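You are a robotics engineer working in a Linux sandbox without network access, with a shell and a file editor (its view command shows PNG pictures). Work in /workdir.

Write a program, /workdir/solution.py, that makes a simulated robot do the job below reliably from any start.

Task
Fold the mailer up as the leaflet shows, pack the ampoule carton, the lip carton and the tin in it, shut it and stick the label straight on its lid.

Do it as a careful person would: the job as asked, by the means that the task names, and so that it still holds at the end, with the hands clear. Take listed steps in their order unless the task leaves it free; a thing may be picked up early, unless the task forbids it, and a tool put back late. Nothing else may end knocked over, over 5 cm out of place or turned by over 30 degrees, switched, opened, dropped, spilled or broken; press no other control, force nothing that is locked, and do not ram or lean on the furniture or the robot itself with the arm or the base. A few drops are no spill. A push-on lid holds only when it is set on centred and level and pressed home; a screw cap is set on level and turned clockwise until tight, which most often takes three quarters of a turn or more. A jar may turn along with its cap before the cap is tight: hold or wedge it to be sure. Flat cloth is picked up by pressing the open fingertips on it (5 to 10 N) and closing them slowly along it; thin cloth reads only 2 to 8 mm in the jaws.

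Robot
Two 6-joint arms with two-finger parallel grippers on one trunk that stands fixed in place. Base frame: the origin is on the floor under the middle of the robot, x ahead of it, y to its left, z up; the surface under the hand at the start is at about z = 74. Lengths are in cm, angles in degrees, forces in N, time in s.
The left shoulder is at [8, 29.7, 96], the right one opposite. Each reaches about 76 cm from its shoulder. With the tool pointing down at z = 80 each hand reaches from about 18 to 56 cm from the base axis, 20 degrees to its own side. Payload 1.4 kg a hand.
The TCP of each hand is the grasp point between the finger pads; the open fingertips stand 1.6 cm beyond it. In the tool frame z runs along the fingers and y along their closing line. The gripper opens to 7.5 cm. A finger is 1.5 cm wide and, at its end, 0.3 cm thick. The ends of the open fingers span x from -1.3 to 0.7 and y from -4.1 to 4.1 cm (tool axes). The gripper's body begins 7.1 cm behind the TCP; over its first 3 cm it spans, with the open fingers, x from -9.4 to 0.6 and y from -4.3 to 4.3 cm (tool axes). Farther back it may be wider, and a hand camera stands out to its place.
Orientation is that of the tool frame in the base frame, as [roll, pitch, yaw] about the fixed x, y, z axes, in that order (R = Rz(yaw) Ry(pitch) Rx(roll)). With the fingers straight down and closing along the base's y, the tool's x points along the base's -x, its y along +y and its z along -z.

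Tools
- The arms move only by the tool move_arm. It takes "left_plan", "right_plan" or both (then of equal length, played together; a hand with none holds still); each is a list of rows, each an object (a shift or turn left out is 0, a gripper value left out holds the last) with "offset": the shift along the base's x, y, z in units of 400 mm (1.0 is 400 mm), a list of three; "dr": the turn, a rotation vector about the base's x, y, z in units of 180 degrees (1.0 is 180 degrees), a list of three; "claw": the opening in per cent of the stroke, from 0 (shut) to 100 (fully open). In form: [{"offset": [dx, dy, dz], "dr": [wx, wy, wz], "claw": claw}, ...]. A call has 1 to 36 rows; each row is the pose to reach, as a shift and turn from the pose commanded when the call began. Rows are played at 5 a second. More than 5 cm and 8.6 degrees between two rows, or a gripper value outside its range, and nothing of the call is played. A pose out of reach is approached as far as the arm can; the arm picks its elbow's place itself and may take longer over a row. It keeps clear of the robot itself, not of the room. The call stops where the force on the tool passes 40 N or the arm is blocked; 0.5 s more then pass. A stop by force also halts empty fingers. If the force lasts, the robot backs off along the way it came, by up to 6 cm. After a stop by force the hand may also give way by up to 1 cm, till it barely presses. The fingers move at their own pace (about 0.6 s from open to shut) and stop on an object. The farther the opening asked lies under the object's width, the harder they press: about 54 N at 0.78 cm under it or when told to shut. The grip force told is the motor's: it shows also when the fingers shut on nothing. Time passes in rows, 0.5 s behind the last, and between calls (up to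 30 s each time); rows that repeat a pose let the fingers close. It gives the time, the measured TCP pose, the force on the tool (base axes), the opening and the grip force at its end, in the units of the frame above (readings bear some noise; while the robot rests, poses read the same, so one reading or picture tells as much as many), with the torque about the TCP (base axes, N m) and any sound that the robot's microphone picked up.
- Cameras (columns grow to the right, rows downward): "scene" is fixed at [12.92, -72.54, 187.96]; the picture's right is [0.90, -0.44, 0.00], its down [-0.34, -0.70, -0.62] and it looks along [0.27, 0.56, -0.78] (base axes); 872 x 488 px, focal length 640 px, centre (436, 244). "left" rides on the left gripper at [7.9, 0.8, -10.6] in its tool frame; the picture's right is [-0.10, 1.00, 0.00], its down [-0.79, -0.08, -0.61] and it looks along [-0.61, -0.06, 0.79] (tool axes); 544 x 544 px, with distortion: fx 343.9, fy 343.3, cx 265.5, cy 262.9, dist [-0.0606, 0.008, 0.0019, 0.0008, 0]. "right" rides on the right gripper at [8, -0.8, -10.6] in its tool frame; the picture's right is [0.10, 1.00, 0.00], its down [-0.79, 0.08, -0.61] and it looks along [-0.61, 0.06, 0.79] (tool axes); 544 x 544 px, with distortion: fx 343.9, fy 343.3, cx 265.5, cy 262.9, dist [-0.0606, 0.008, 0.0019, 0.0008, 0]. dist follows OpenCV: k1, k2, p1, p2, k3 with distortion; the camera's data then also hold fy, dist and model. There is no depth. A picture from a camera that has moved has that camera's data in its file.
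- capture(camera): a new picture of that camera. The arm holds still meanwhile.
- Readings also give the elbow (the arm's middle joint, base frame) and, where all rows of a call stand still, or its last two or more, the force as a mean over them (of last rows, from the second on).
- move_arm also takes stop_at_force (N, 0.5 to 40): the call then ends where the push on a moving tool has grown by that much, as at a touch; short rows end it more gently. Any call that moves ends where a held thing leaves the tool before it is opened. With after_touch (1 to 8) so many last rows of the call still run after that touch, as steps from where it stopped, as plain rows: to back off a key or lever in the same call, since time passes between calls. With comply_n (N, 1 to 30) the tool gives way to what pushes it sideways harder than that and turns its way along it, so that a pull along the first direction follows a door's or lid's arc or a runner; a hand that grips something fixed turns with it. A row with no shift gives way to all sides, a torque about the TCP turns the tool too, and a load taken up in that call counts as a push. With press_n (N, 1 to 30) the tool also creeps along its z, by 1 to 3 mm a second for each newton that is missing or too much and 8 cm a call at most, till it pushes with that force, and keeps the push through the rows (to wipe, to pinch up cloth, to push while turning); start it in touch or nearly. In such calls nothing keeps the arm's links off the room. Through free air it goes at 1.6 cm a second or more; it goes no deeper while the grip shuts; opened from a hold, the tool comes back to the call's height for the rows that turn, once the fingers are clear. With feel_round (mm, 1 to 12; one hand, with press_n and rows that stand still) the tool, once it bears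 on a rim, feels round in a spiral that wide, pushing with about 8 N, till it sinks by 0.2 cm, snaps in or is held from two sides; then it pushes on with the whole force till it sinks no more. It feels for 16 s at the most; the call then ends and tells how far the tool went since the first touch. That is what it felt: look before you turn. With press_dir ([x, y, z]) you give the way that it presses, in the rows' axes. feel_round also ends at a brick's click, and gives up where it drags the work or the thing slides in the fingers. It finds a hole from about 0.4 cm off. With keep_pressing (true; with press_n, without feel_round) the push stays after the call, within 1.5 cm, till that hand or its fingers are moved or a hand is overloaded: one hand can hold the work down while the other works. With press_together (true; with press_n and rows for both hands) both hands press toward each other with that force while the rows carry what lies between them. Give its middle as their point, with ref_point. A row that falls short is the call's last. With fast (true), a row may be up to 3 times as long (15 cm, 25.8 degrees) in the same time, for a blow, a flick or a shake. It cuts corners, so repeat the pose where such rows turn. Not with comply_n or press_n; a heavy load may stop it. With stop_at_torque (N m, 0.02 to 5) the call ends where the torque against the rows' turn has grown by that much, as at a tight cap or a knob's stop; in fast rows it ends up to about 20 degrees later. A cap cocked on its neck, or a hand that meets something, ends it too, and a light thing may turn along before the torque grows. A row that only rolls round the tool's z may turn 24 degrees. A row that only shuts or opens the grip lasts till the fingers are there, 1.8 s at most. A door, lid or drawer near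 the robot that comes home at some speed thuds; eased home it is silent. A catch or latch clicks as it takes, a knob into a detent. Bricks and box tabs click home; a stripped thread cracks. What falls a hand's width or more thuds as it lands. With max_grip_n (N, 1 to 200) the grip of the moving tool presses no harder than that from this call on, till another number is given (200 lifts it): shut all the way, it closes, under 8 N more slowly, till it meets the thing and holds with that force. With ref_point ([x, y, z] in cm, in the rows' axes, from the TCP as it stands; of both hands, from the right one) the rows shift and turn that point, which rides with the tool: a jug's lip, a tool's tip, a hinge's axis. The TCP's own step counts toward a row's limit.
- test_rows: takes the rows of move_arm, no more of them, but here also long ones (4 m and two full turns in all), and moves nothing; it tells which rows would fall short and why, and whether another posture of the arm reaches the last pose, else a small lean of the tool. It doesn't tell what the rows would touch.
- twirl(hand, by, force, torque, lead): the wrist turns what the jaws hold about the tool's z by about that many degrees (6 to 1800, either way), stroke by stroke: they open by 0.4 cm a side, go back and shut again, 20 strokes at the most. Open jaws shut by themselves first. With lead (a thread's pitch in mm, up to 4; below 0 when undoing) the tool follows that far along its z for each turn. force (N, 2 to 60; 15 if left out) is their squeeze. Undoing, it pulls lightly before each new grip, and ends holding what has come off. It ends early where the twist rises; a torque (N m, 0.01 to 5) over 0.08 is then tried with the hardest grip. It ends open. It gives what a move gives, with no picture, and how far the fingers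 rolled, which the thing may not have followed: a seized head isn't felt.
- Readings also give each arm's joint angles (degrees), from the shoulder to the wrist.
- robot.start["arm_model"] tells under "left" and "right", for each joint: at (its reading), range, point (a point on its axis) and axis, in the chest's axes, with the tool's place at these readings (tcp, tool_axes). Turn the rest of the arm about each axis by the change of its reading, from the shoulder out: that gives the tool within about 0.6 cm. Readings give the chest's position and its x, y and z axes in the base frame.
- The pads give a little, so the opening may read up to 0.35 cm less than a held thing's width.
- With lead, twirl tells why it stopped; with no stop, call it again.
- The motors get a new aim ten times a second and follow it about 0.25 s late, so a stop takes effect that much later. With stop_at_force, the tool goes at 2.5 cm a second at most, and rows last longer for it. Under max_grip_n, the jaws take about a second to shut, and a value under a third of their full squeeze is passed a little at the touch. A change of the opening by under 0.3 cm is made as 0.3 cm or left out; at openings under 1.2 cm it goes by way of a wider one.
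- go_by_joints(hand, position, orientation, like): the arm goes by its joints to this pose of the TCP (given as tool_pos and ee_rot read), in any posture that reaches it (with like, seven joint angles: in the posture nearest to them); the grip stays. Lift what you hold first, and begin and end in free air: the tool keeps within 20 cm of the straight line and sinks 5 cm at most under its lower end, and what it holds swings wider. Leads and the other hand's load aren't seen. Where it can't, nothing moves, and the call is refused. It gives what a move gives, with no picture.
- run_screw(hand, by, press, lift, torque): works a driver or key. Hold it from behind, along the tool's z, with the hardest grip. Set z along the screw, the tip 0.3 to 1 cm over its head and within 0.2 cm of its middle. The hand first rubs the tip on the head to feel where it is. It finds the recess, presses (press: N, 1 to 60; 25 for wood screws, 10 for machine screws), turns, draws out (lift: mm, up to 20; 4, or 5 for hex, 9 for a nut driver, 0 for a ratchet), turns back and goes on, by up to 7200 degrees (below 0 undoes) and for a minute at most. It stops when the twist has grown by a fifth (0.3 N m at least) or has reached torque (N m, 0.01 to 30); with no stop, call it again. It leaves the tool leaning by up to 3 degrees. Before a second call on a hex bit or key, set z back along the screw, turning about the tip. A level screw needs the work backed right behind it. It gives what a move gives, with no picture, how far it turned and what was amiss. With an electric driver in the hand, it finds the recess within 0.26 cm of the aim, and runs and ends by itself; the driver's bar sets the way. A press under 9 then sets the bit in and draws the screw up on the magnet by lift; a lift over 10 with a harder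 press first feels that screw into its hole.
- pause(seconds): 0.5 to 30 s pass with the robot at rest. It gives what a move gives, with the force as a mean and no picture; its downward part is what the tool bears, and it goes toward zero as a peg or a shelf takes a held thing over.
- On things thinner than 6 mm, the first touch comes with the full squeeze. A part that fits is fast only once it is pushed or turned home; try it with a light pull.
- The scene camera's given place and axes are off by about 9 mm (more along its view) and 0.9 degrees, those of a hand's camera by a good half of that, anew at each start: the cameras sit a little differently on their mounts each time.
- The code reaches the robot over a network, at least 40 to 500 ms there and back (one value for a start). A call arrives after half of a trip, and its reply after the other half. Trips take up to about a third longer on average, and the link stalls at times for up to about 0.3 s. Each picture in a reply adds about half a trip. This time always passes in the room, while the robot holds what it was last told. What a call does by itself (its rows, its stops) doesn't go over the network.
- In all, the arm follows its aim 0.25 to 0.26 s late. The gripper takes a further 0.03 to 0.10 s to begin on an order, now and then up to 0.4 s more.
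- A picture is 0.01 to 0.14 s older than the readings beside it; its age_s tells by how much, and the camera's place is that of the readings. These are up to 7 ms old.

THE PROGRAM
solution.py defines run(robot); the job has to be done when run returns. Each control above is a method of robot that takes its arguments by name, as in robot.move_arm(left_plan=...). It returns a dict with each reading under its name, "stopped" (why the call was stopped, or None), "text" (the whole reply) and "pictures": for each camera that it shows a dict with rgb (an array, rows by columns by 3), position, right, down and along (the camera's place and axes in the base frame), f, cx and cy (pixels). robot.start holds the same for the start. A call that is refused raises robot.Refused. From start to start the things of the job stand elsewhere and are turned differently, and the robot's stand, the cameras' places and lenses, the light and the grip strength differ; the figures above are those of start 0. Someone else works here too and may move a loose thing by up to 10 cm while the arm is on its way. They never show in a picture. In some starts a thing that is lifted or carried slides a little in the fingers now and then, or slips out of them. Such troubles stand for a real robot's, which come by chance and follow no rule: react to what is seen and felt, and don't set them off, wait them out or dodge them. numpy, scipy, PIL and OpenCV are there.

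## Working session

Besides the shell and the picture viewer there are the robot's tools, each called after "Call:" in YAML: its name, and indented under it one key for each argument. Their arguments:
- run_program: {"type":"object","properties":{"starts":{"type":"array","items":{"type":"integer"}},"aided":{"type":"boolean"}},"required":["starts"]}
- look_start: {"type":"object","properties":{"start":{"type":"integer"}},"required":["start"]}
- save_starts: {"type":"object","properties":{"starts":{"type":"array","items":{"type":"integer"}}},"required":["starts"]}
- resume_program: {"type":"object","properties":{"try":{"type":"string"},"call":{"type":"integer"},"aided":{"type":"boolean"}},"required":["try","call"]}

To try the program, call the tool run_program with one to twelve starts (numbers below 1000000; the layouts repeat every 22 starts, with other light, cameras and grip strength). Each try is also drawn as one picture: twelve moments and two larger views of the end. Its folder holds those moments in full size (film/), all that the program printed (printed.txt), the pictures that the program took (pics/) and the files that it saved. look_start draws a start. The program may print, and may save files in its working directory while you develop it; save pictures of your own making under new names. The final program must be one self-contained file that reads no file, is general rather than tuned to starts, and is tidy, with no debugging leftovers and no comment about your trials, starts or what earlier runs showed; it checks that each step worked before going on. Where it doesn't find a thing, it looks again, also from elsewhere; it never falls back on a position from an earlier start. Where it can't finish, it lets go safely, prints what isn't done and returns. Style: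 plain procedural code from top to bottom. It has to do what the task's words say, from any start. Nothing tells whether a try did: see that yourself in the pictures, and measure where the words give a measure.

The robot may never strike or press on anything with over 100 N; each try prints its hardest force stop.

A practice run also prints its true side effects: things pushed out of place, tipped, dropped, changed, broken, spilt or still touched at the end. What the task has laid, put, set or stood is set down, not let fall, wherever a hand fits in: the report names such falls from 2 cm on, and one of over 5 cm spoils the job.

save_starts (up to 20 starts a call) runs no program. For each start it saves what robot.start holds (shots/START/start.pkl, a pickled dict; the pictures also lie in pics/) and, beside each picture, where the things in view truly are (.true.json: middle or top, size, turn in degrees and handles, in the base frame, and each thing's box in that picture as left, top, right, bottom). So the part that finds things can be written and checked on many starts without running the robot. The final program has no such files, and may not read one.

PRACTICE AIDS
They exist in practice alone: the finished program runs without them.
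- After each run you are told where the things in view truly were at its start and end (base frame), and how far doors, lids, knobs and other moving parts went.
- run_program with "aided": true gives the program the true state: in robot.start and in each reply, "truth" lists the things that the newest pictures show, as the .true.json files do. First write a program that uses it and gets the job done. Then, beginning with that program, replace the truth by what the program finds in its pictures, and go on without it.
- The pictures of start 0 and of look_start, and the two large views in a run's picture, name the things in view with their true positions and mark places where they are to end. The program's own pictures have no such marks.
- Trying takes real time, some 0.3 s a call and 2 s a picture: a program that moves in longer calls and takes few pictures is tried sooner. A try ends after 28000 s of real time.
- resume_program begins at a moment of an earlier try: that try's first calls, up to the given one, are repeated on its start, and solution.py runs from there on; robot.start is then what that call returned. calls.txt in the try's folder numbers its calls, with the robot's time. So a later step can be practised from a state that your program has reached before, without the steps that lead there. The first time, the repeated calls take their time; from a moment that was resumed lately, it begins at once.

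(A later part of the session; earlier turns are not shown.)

```bash
cd /workdir && for s in 4 5 7 2 6 8 10 11 12 14 15; do echo "=== $s"; awk '/fold_front_ear_right/{exit} {print}' runs/078_start$s/log.txt | grep -E "choose hold|hold_down|pry_front|fold_front_wall|PRINT|TEXT" | awk '/PRINT/{print; exit} {print}' | grep -vE "pry_front_wall.* (1\.[0-9]|0\.[0-9]|-0\.[0-9]) err.*F [-0-9]+ [-0-9] " | cut -c1-150 | grep -v "hold_down l tip .* 2\.[0-9] err" | head -14; done
```

```text
=== 4
== 012_fold_front_wall t=16.7
#27 hold_down l tip 0.3 4.2 0.1 err 0.3 -0.5 -0.5 F 0 0 23 g0.0 | 38.1,0.5,-86 t0 
#29 pry_front_wall r tip 3.2 -11.1 1.6 err 0.1 -0.1 -0.0 F 6 -1 2 g5.98 | 38.1,0.5,-86 t0 
#31 pry_front_wall r tip 3.0 -9.2 0.7 err -0.1 0.5 0.2 F 2 -9 6 g6.05 | 38.1,0.5,-86 t0 
#32 pry_front_wall r tip 2.1 -9.0 1.5 err -0.2 0.2 0.2 F -3 -4 0 g6.05 | 38.1,0.5,-86 t0 fw:5
#33 pry_front_wall r tip 2.3 -8.5 5.8 err -0.0 -2.6 -0.8 F 3 -13 1 g3.27 | 38.3,0.5,-85 t6 bw:6 fw:33 low:2
#34 pry_front_wall r tip 3.1 -10.9 9.8 err -0.1 0.0 0.2 F -1 -0 -3 g6.0 | 38.3,0.5,-85 t0 fw:23
#36 fold_front_wall r tip 7.1 -14.0 2.5 err 0.2 -0.2 -0.1 F -0 1 3 g0.0 | 38.3,0.5,-85 t0 fw:23
   TEXT stopped in row 12 (left hand): the force on the tool passed its limit at 40 N (the readings are from after the stop); the commanded pose is no
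   TEXT stopped in row 5 (left hand): the force on the tool passed its limit at 40 N (the readings are from after the stop); the commanded pose is now
   TEXT stopped in row 4 (left hand): the force on the tool passed its limit at 40 N (the readings are from after the stop); the commanded pose is now
#39 fold_front_wall r tip 9.2 -8.7 2.1 err 2.3 -7.9 0.7 F -1 2 -2 g0.0 | 40.9,0.4,-73 t0 fw:19
PRINT Trying again, as a hand was stopped on its way.
=== 5
== 020_fold_front_wall t=34.1
#77 hold_down l tip 8.6 4.0 0.2 err 0.2 -0.7 -0.4 F 2 -1 27 g0.0 | 41.2,-7.0,-89 t0 
#79 pry_front_wall r tip -5.2 -11.0 1.6 err 0.1 -0.0 -0.0 F 6 -3 2 g6.01 | 41.2,-7.0,-89 t0 
#80 pry_front_wall r tip -5.6 -11.0 0.6 err -0.3 -0.1 0.1 F 0 -1 10 g5.98 | 41.2,-7.0,-89 t0 
   TEXT  ['right hand out of reach, approached as far as the arm can: row 4 (row 4: the arm would meet the other arm; short by 1.0 cm and 2.0 degrees)
#82 pry_front_wall r tip -5.2 -9.2 0.8 err 0.1 0.5 0.2 F 2 -8 7 g6.04 | 41.2,-7.0,-89 t0 
   TEXT  ['right hand out of reach, approached as far as the arm can: row 1 (row 1: the arm would meet the other arm; short by 1.3 cm and 6.0 degrees)
   TEXT  ['right hand out of reach, approached as far as the arm can: row 1 (row 1: the arm would meet the other arm; short by 0.9 cm and 5.0 degrees)
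   TEXT  ['right hand out of reach, approached as far as the arm can: row 1 (row 1: the arm would meet the other arm; short by 0.9 cm and 6.0 degrees)
   TEXT  ['right hand out of reach, approached as far as the arm can: row 1 (row 1: the arm would meet the other arm; short by 0.9 cm and 6.0 degrees)
   TEXT  ['right hand out of reach, approached as far as the arm can: row 1 (row 1: the arm would meet the other arm; short by 0.9 cm and 6.0 degrees)
   TEXT  ['right hand out of reach, approached as far as the arm can: row 1 (row 1: the arm would meet the other arm; short by 0.9 cm and 6.0 degrees)
   TEXT  ['right hand out of reach, approached as far as the arm can: row 1 (row 1: the arm would meet the other arm; short by 0.9 cm and 5.0 degrees)
   TEXT  ['right hand out of reach, approached as far as the arm can: row 1 (row 1: the arm would meet the other arm; short by 0.9 cm and 5.0 degrees)
=== 7
== 012_fold_front_wall t=17.8
  choose hold_down l {'place': (4.8, 4.7), 'lean': 48, 'forward': -10, 'turn': (0, 45)} cost 3.3 margin 26 q3 54 strain 18 room 1.1 (3.3s) 
#27 hold_down l tip 5.0 4.1 0.2 err 0.2 -0.6 -0.4 F 2 -1 24 g0.0 | 42.7,-1.4,-89 t0 
#29 pry_front_wall r tip -1.7 -11.0 1.5 err 0.0 -0.1 -0.1 F 7 -3 0 g5.98 | 42.7,-1.4,-89 t0 
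   TEXT  ['right hand out of reach, approached as far as the arm can: row 4 (row 4: the arm would meet the other arm; short by 0.4 cm and 1.0 degrees)
#32 pry_front_wall r tip -1.3 -9.4 0.8 err 0.4 0.3 0.2 F 3 -9 6 g6.05 | 42.7,-1.4,-89 t0 
   TEXT  ['right hand out of reach, approached as far as the arm can: row 1 (row 1: the arm would meet the other arm; short by 1.3 cm and 6.0 degrees)
   TEXT  ['right hand out of reach, approached as far as the arm can: row 1 (row 1: the arm would meet the other arm; short by 0.8 cm and 5.0 degrees)
   TEXT  ['right hand out of reach, approached as far as the arm can: row 1 (row 1: the arm would meet the other arm; short by 0.9 cm and 5.0 degrees)
   TEXT  ['right hand out of reach, approached as far as the arm can: row 1 (row 1: the arm would meet the other arm; short by 0.9 cm and 5.0 degrees)
   TEXT  ['right hand out of reach, approached as far as the arm can: row 1 (row 1: the arm would meet the other arm; short by 0.9 cm and 5.0 degrees)
   TEXT  ['right hand out of reach, approached as far as the arm can: row 1 (row 1: the arm would meet the other arm; short by 0.9 cm and 5.0 degrees)
   TEXT  ['right hand out of reach, approached as far as the arm can: row 1 (row 1: the arm would meet the other arm; short by 0.9 cm and 5.0 degrees)
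   TEXT  ['right hand out of reach, approached as far as the arm can: row 1 (row 1: the arm would meet the other arm; short by 0.9 cm and 5.0 degrees)
=== 2
== 012_fold_front_wall t=17.9
#61 hold_down l tip 8.8 4.0 0.2 err 0.4 -0.7 -0.4 F -0 1 24 g0.0 | 36.6,-6.5,-93 t0 
#63 pry_front_wall r tip -5.1 -11.1 1.5 err 0.1 -0.1 -0.1 F 8 -2 1 g6.01 | 36.6,-6.5,-93 t0 
#65 pry_front_wall r tip -5.5 -9.3 0.7 err -0.2 0.4 0.1 F 2 -11 7 g6.07 | 36.6,-6.5,-93 t0 
#66 pry_front_wall r tip -6.1 -9.0 1.5 err 0.1 0.2 0.1 F -1 -4 3 g6.07 | 36.8,-6.7,-92 t0 fw:5
#67 pry_front_wall r tip -4.8 -8.8 5.1 err 1.2 -2.8 -1.5 F 3 -11 -2 g3.26 | 37.7,-7.1,-87 t8 bw:8 fw:21 low:2
   TEXT stopped in row 3 (left hand): the force on the tool passed its limit at 40 N (the readings are from after the stop); the commanded pose is now
#69 pry_front_wall r tip -5.3 -10.9 9.6 err -0.1 0.1 -0.0 F -0 -1 -3 g6.01 | 37.7,-7.2,-87 t0 fw:5
#71 pry_front_wall r tip -4.6 -11.1 1.2 err 0.1 0.0 -0.2 F 5 -2 2 g6.01 | 37.7,-7.2,-87 t0 fw:5
#73 pry_front_wall r tip -4.5 -9.7 0.5 err 0.3 0.1 0.1 F 4 -13 7 g6.08 | 37.7,-7.2,-87 t0 fw:4
#74 pry_front_wall r tip -5.8 -8.9 1.5 err 0.3 0.5 0.1 F -1 -5 0 g6.07 | 37.7,-7.3,-87 t0 fw:9
#75 pry_front_wall r tip -5.5 -5.2 6.8 err 0.6 1.0 0.1 F 3 -8 -4 g3.19 | 38.1,-7.4,-85 t1 fw:75
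#76 pry_front_wall r tip -4.7 -10.9 9.4 err -0.0 0.2 0.0 F -2 -0 -3 g5.99 | 38.1,-7.4,-85 t0 fw:35
#78 fold_front_wall r tip -3.4 -13.8 2.3 err 0.2 0.0 -0.3 F -1 0 3 g0.0 | 38.1,-7.4,-85 t0 fw:35
=== 6
== 020_fold_front_wall t=33.6
#46 hold_down l tip 8.8 4.0 0.2 err 0.4 -0.7 -0.4 F 0 3 23 g0.0 | 37.1,-9.4,-92 t0 
#48 pry_front_wall r tip -5.2 -11.1 1.5 err 0.1 -0.2 -0.2 F 5 -1 0 g6.01 | 37.1,-9.4,-92 t0 
#49 pry_front_wall r tip -5.5 -11.2 -0.2 err -0.3 -0.2 -0.6 F 1 -1 6 g6.01 | 37.1,-9.4,-92 t0 fw:-6
#50 pry_front_wall r tip -5.6 -9.4 -0.1 err -0.4 0.3 0.1 F 2 -11 5 g6.04 | 37.1,-9.4,-92 t0 fw:-3
#51 pry_front_wall r tip -5.9 -9.0 0.6 err 0.3 0.4 -0.1 F -2 -4 -2 g6.04 | 37.5,-9.6,-90 t0 
#52 pry_front_wall r tip -4.7 -9.0 4.3 err 1.4 -2.9 -1.5 F 3 -11 -3 g3.19 | 38.4,-10.0,-86 t8 bw:8 fw:19 low:2
#53 pry_front_wall r tip -5.3 -10.9 9.8 err -0.1 0.1 0.1 F -1 0 -3 g6.04 | 38.3,-10.0,-86 t0 fw:3
#55 pry_front_wall r tip -4.7 -11.4 1.2 err 0.1 -0.3 -0.1 F 5 -3 1 g6.04 | 38.3,-10.0,-86 t0 fw:3
#57 pry_front_wall r tip -4.9 -9.7 0.2 err -0.1 0.1 0.0 F 1 -12 6 g6.08 | 38.3,-10.0,-86 t0 
#58 pry_front_wall r tip -5.9 -9.0 1.2 err 0.3 0.5 -0.0 F -2 -2 -2 g6.11 | 38.6,-10.1,-84 t0 fw:5
#59 pry_front_wall r tip -5.4 -5.9 6.5 err 0.6 0.4 0.1 F 4 -7 2 g3.22 | 39.0,-10.3,-82 t0 fw:70
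#60 pry_front_wall r tip -4.8 -11.1 9.5 err -0.1 0.0 0.1 F 0 -1 -2 g5.98 | 39.0,-10.3,-83 t0 fw:32
#62 fold_front_wall r tip -3.5 -14.0 2.4 err 0.1 -0.2 -0.2 F 0 1 3 g0.0 | 39.0,-10.3,-83 t0 fw:32
=== 8
== 012_fold_front_wall t=18.4
  choose fold_front_wall r {'u': 6.9, 'lean': 28, 'forward': 3} cost 4.3 margin 26 q3 130 strain 13 room 0.4 (0.2s) cloud 15.0 ball 38 row 13/25 at [3
#37 hold_down l tip 0.2 3.9 0.2 err 0.2 -0.8 -0.4 F 1 1 24 g0.0 | 36.6,2.9,-92 t0 
#39 pry_front_wall r tip 3.3 -11.0 1.5 err 0.2 -0.0 -0.1 F 6 -2 1 g6.02 | 36.6,2.9,-92 t0 
#41 pry_front_wall r tip 3.3 -9.3 0.9 err 0.2 0.3 0.1 F 3 -10 5 g6.05 | 36.6,2.9,-92 t0 
#42 pry_front_wall r tip 2.4 -9.2 1.6 err 0.2 0.1 0.0 F -2 -5 2 g6.05 | 36.6,2.9,-92 t0 fw:5
#43 pry_front_wall r tip 2.5 -5.4 7.1 err 0.1 0.7 0.4 F 1 -5 -4 g3.14 | 36.8,2.8,-92 t0 fw:76
#44 pry_front_wall r tip 3.3 -11.0 9.8 err 0.1 -0.1 0.1 F -1 -1 -2 g6.02 | 36.8,2.8,-92 t0 fw:36
   TEXT  ["right hand out of reach, approached as far as the arm can: row 4 (row 4: the arm would meet the robot's body; short by 1.1 cm and 0.0 degre
#47 fold_front_wall r tip 7.3 -14.0 2.6 err 0.4 -0.2 -0.0 F -0 -1 4 g0.0 | 36.8,2.8,-92 t0 fw:36
#48 fold_front_wall r tip 7.0 -1.7 1.7 err 0.1 -0.9 0.3 F 1 -10 22 g0.0 | 36.8,2.8,-92 t0 fw:161 lfe:-76 rfe:-76
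#49 fold_front_wall r tip 7.1 -9.7 10.5 err 0.2 0.1 0.2 F 2 -1 -2 g0.0 | 36.8,2.8,-92 t0 fw:84 lfe:-37 rfe:-37
=== 10
== 012_fold_front_wall t=16.7
#57 hold_down l tip 0.3 3.7 0.0 err 0.3 -1.0 -0.6 F -0 1 24 g0.0 | 38.7,7.2,-89 t0 
#59 pry_front_wall r tip 3.3 -11.2 1.6 err 0.2 -0.2 -0.0 F 10 -4 1 g6.0 | 38.7,7.2,-89 t0 
#61 pry_front_wall r tip 3.2 -9.4 0.9 err 0.1 0.3 0.1 F 5 -11 5 g6.08 | 38.7,7.2,-89 t0 
#62 pry_front_wall r tip 2.2 -9.2 1.5 err -0.0 0.2 -0.1 F -7 -0 -4 g6.08 | 38.7,7.2,-89 t0 fw:5
   TEXT stopped in row 2 (left hand): the force on the tool passed its limit at 40 N (the readings are from after the stop); the commanded pose is now
   TEXT stopped in row 5 (left hand): the force on the tool passed its limit at 40 N (the readings are from after the stop); the commanded pose is now
#65 pry_front_wall r tip 1.4 -1.6 9.6 err -1.0 4.5 2.8 F 3 -4 -1 g3.16 | 39.0,7.1,-88 t0 
#66 pry_front_wall r tip 3.1 -10.3 9.7 err -0.0 0.7 0.1 F 0 0 -4 g5.96 | 39.0,7.1,-88 t0 
#68 pry_front_wall r tip 3.7 -10.4 1.5 err 0.1 0.7 0.1 F 8 -4 1 g5.96 | 38.9,7.1,-88 t0 
#70 pry_front_wall r tip 3.6 -9.8 0.6 err -0.0 0.0 -0.0 F 4 -14 6 g6.04 | 38.9,7.1,-88 t0 
#71 pry_front_wall r tip 2.2 -9.2 1.5 err -0.1 0.4 -0.2 F -3 -7 -1 g6.04 | 39.0,7.1,-88 t0 fw:6
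   TEXT stopped in row 2 (left hand): the force on the tool passed its limit at 40 N (the readings are from after the stop); the commanded pose is now
   TEXT stopped in row 5 (left hand): the force on the tool passed its limit at 40 N (the readings are from after the stop); the commanded pose is now
=== 11
== 012_fold_front_wall t=16.7
#57 hold_down l tip 8.8 3.7 -0.2 err 0.4 -1.0 -0.7 F 0 3 23 g0.0 | 37.7,-7.3,-90 t0 
#59 pry_front_wall r tip -5.1 -11.0 1.5 err 0.2 -0.1 -0.2 F 5 -2 1 g5.98 | 37.7,-7.3,-90 t0 
#61 pry_front_wall r tip -5.2 -9.3 0.9 err 0.1 0.3 0.1 F 1 -9 5 g6.05 | 37.7,-7.3,-90 t0 
#62 pry_front_wall r tip -6.0 -9.0 1.5 err 0.1 0.2 -0.1 F -3 -4 -1 g6.05 | 37.8,-7.4,-89 t0 fw:5
#63 pry_front_wall r tip -5.6 -5.4 7.0 err 0.4 0.6 0.2 F -0 -5 -2 g3.22 | 38.2,-7.6,-87 t1 fw:74
#64 pry_front_wall r tip -5.4 -11.0 9.9 err -0.2 0.0 0.3 F 1 -2 -2 g6.0 | 38.2,-7.6,-87 t0 fw:34
#66 fold_front_wall r tip -3.2 -14.2 2.4 err 0.4 -0.4 -0.2 F -0 -1 2 g0.0 | 38.2,-7.6,-87 t0 fw:34
#67 fold_front_wall r tip -3.4 -1.5 1.8 err 0.2 -0.7 0.5 F -0 -7 21 g0.0 | 38.2,-7.5,-87 t0 fw:161 lfe:-76 rfe:-76
#68 fold_front_wall r tip -3.6 -9.5 10.5 err 0.0 0.3 0.2 F -0 -0 -3 g0.0 | 38.2,-7.5,-87 t0 fw:84 lfe:-37 rfe:-37
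=== 12
== 012_fold_front_wall t=19.0
#37 hold_down l tip 6.9 4.1 0.1 err 0.5 -0.6 -0.5 F 2 0 24 g0.0 | 40.8,-3.8,-87 t0 
#39 pry_front_wall r tip -3.2 -11.1 1.5 err 0.1 -0.2 -0.1 F 7 -4 2 g6.02 | 40.8,-3.8,-87 t0 
#41 pry_front_wall r tip -3.3 -9.4 -0.0 err -0.1 0.3 -0.0 F -1 -10 5 g6.11 | 40.8,-3.8,-87 t0 
#42 pry_front_wall r tip -4.0 -8.8 0.6 err 0.2 0.6 -0.2 F -3 -2 -2 g6.07 | 41.1,-3.9,-86 t0 fw:3
#43 pry_front_wall r tip -3.7 -5.6 6.2 err 0.3 0.5 0.1 F 2 -5 -2 g3.24 | 41.3,-4.0,-85 t0 fw:70
#44 pry_front_wall r tip -3.2 -11.1 9.7 err -0.0 -0.1 0.1 F 2 -3 -3 g6.02 | 41.3,-4.0,-85 t0 fw:32
#46 fold_front_wall r tip -3.5 -14.1 2.5 err 0.1 -0.3 -0.2 F 1 -1 4 g0.0 | 41.3,-4.0,-85 t0 fw:32
#47 fold_front_wall r tip -3.8 -1.7 1.5 err -0.2 -0.9 0.1 F 0 -6 20 g0.0 | 41.3,-4.0,-85 t0 fw:160 lfe:-73 rfe:-73
#48 fold_front_wall r tip -3.7 -10.0 10.6 err -0.1 -0.2 0.2 F 0 -0 -2 g0.0 | 41.3,-4.0,-85 t0 fw:83 lfe:-36 rfe:-36
=== 14
== 012_fold_front_wall t=18.0
  choose hold_down l {'place': (8.4, 4.7), 'lean': 48, 'forward': -20, 'turn': (0, 45)} cost 3.2 margin 33 q3 57 strain 20 room 1.3 (6.6s) 
#37 hold_down l tip 9.3 3.0 -0.5 err 0.9 -1.7 -1.1 F -1 6 21 g0.0 | 37.8,-12.2,-90 t0 
#39 pry_front_wall r tip -5.2 -11.1 1.6 err 0.1 -0.2 -0.1 F 5 -3 2 g6.01 | 37.8,-12.2,-90 t0 
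#40 pry_front_wall r tip -5.6 -11.0 0.6 err -0.3 -0.1 0.1 F 0 -0 11 g5.98 | 37.8,-12.2,-90 t0 
#41 pry_front_wall r tip -5.5 -9.3 0.7 err -0.2 0.4 0.1 F 2 -11 7 g6.06 | 37.8,-12.2,-90 t0 
#42 pry_front_wall r tip -6.1 -9.0 1.4 err 0.1 0.3 0.1 F -2 -4 -0 g6.05 | 38.0,-12.3,-89 t0 fw:5
#43 pry_front_wall r tip -5.7 -5.4 6.7 err 0.3 0.6 0.2 F 3 -7 -1 g3.21 | 38.5,-12.5,-86 t0 fw:73
#44 pry_front_wall r tip -5.3 -11.0 9.8 err -0.1 0.0 0.1 F -1 -0 -3 g5.96 | 38.5,-12.5,-86 t0 fw:34
#46 fold_front_wall r tip -3.4 -14.0 2.2 err 0.2 -0.2 -0.4 F 2 -2 3 g0.0 | 38.5,-12.5,-86 t0 fw:34
   TEXT stopped in row 20 (right hand): the force on the tool passed its limit at 41 N (the readings are from after the stop); the commanded pose is n
#48 fold_front_wall r tip -3.8 -0.9 1.4 err -0.2 -0.1 -0.0 F 2 -9 24 g0.0 | 39.5,-12.2,-86 t0 fw:161 lfe:-77 rfe:-77
#49 fold_front_wall r tip -2.9 -10.6 9.7 err 0.7 -0.8 -0.7 F 0 2 -3 g0.0 | 39.5,-12.2,-86 t0 fw:86 lfe:-37 rfe:-37
=== 15
== 012_fold_front_wall t=17.4
#47 hold_down l tip 8.6 3.8 0.0 err 0.2 -0.9 -0.4 F -1 3 22 g0.0 | 37.2,-5.2,-91 t0 
#49 pry_front_wall r tip -5.2 -11.0 1.6 err 0.1 -0.1 -0.1 F 8 -2 2 g6.01 | 37.2,-5.2,-91 t0 
#51 pry_front_wall r tip -4.9 -9.2 0.8 err 0.4 0.4 0.2 F 3 -10 6 g6.05 | 37.2,-5.2,-91 t0 
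#52 pry_front_wall r tip -5.7 -9.0 1.6 err 0.4 0.2 0.1 F -0 -6 2 g6.05 | 37.3,-5.2,-91 t0 fw:5
#53 pry_front_wall r tip -5.3 -6.5 6.3 err 0.8 -0.5 -0.3 F 0 -6 -4 g3.19 | 37.7,-5.4,-89 t0 fw:62
#54 pry_front_wall r tip -5.4 -11.1 9.7 err -0.2 -0.2 0.0 F 0 -0 -2 g5.96 | 37.7,-5.4,-89 t0 fw:31
#56 fold_front_wall r tip -3.5 -14.0 2.4 err 0.1 -0.2 -0.2 F -0 0 3 g0.0 | 37.7,-5.4,-89 t0 fw:31
#57 fold_front_wall r tip -3.6 -1.8 1.5 err 0.0 -1.0 0.2 F 1 -8 22 g0.0 | 37.7,-5.4,-88 t0 fw:160 lfe:-74 rfe:-74
#58 fold_front_wall r tip -3.5 -9.7 10.4 err 0.1 0.1 0.1 F 1 -0 -2 g0.0 | 37.7,-5.5,-88 t0 fw:84 lfe:-36 rfe:-36
```

```bash
cd /workdir; wc -l src/*.py; ls runs | tail -20
```

```text
   333 src/10_arm.py
   253 src/20_mailer.py
   250 src/30_vision.py
   259 src/35_look.py
   318 src/40_fold.py
    92 src/42_slide.py
    90 src/44_ears.py
   150 src/45_walls.py
   137 src/50_pack.py
   129 src/55_lid.py
   151 src/60_label.py
    72 src/70_run.py
  2234 total
073_start17
073_start21
073_start3
073_start6
074_start3
075_start10
076_start11
077_start21
078_start1
078_start10
078_start11
078_start12
078_start14
078_start15
078_start2
078_start4
078_start5
078_start6
078_start7
078_start8
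```

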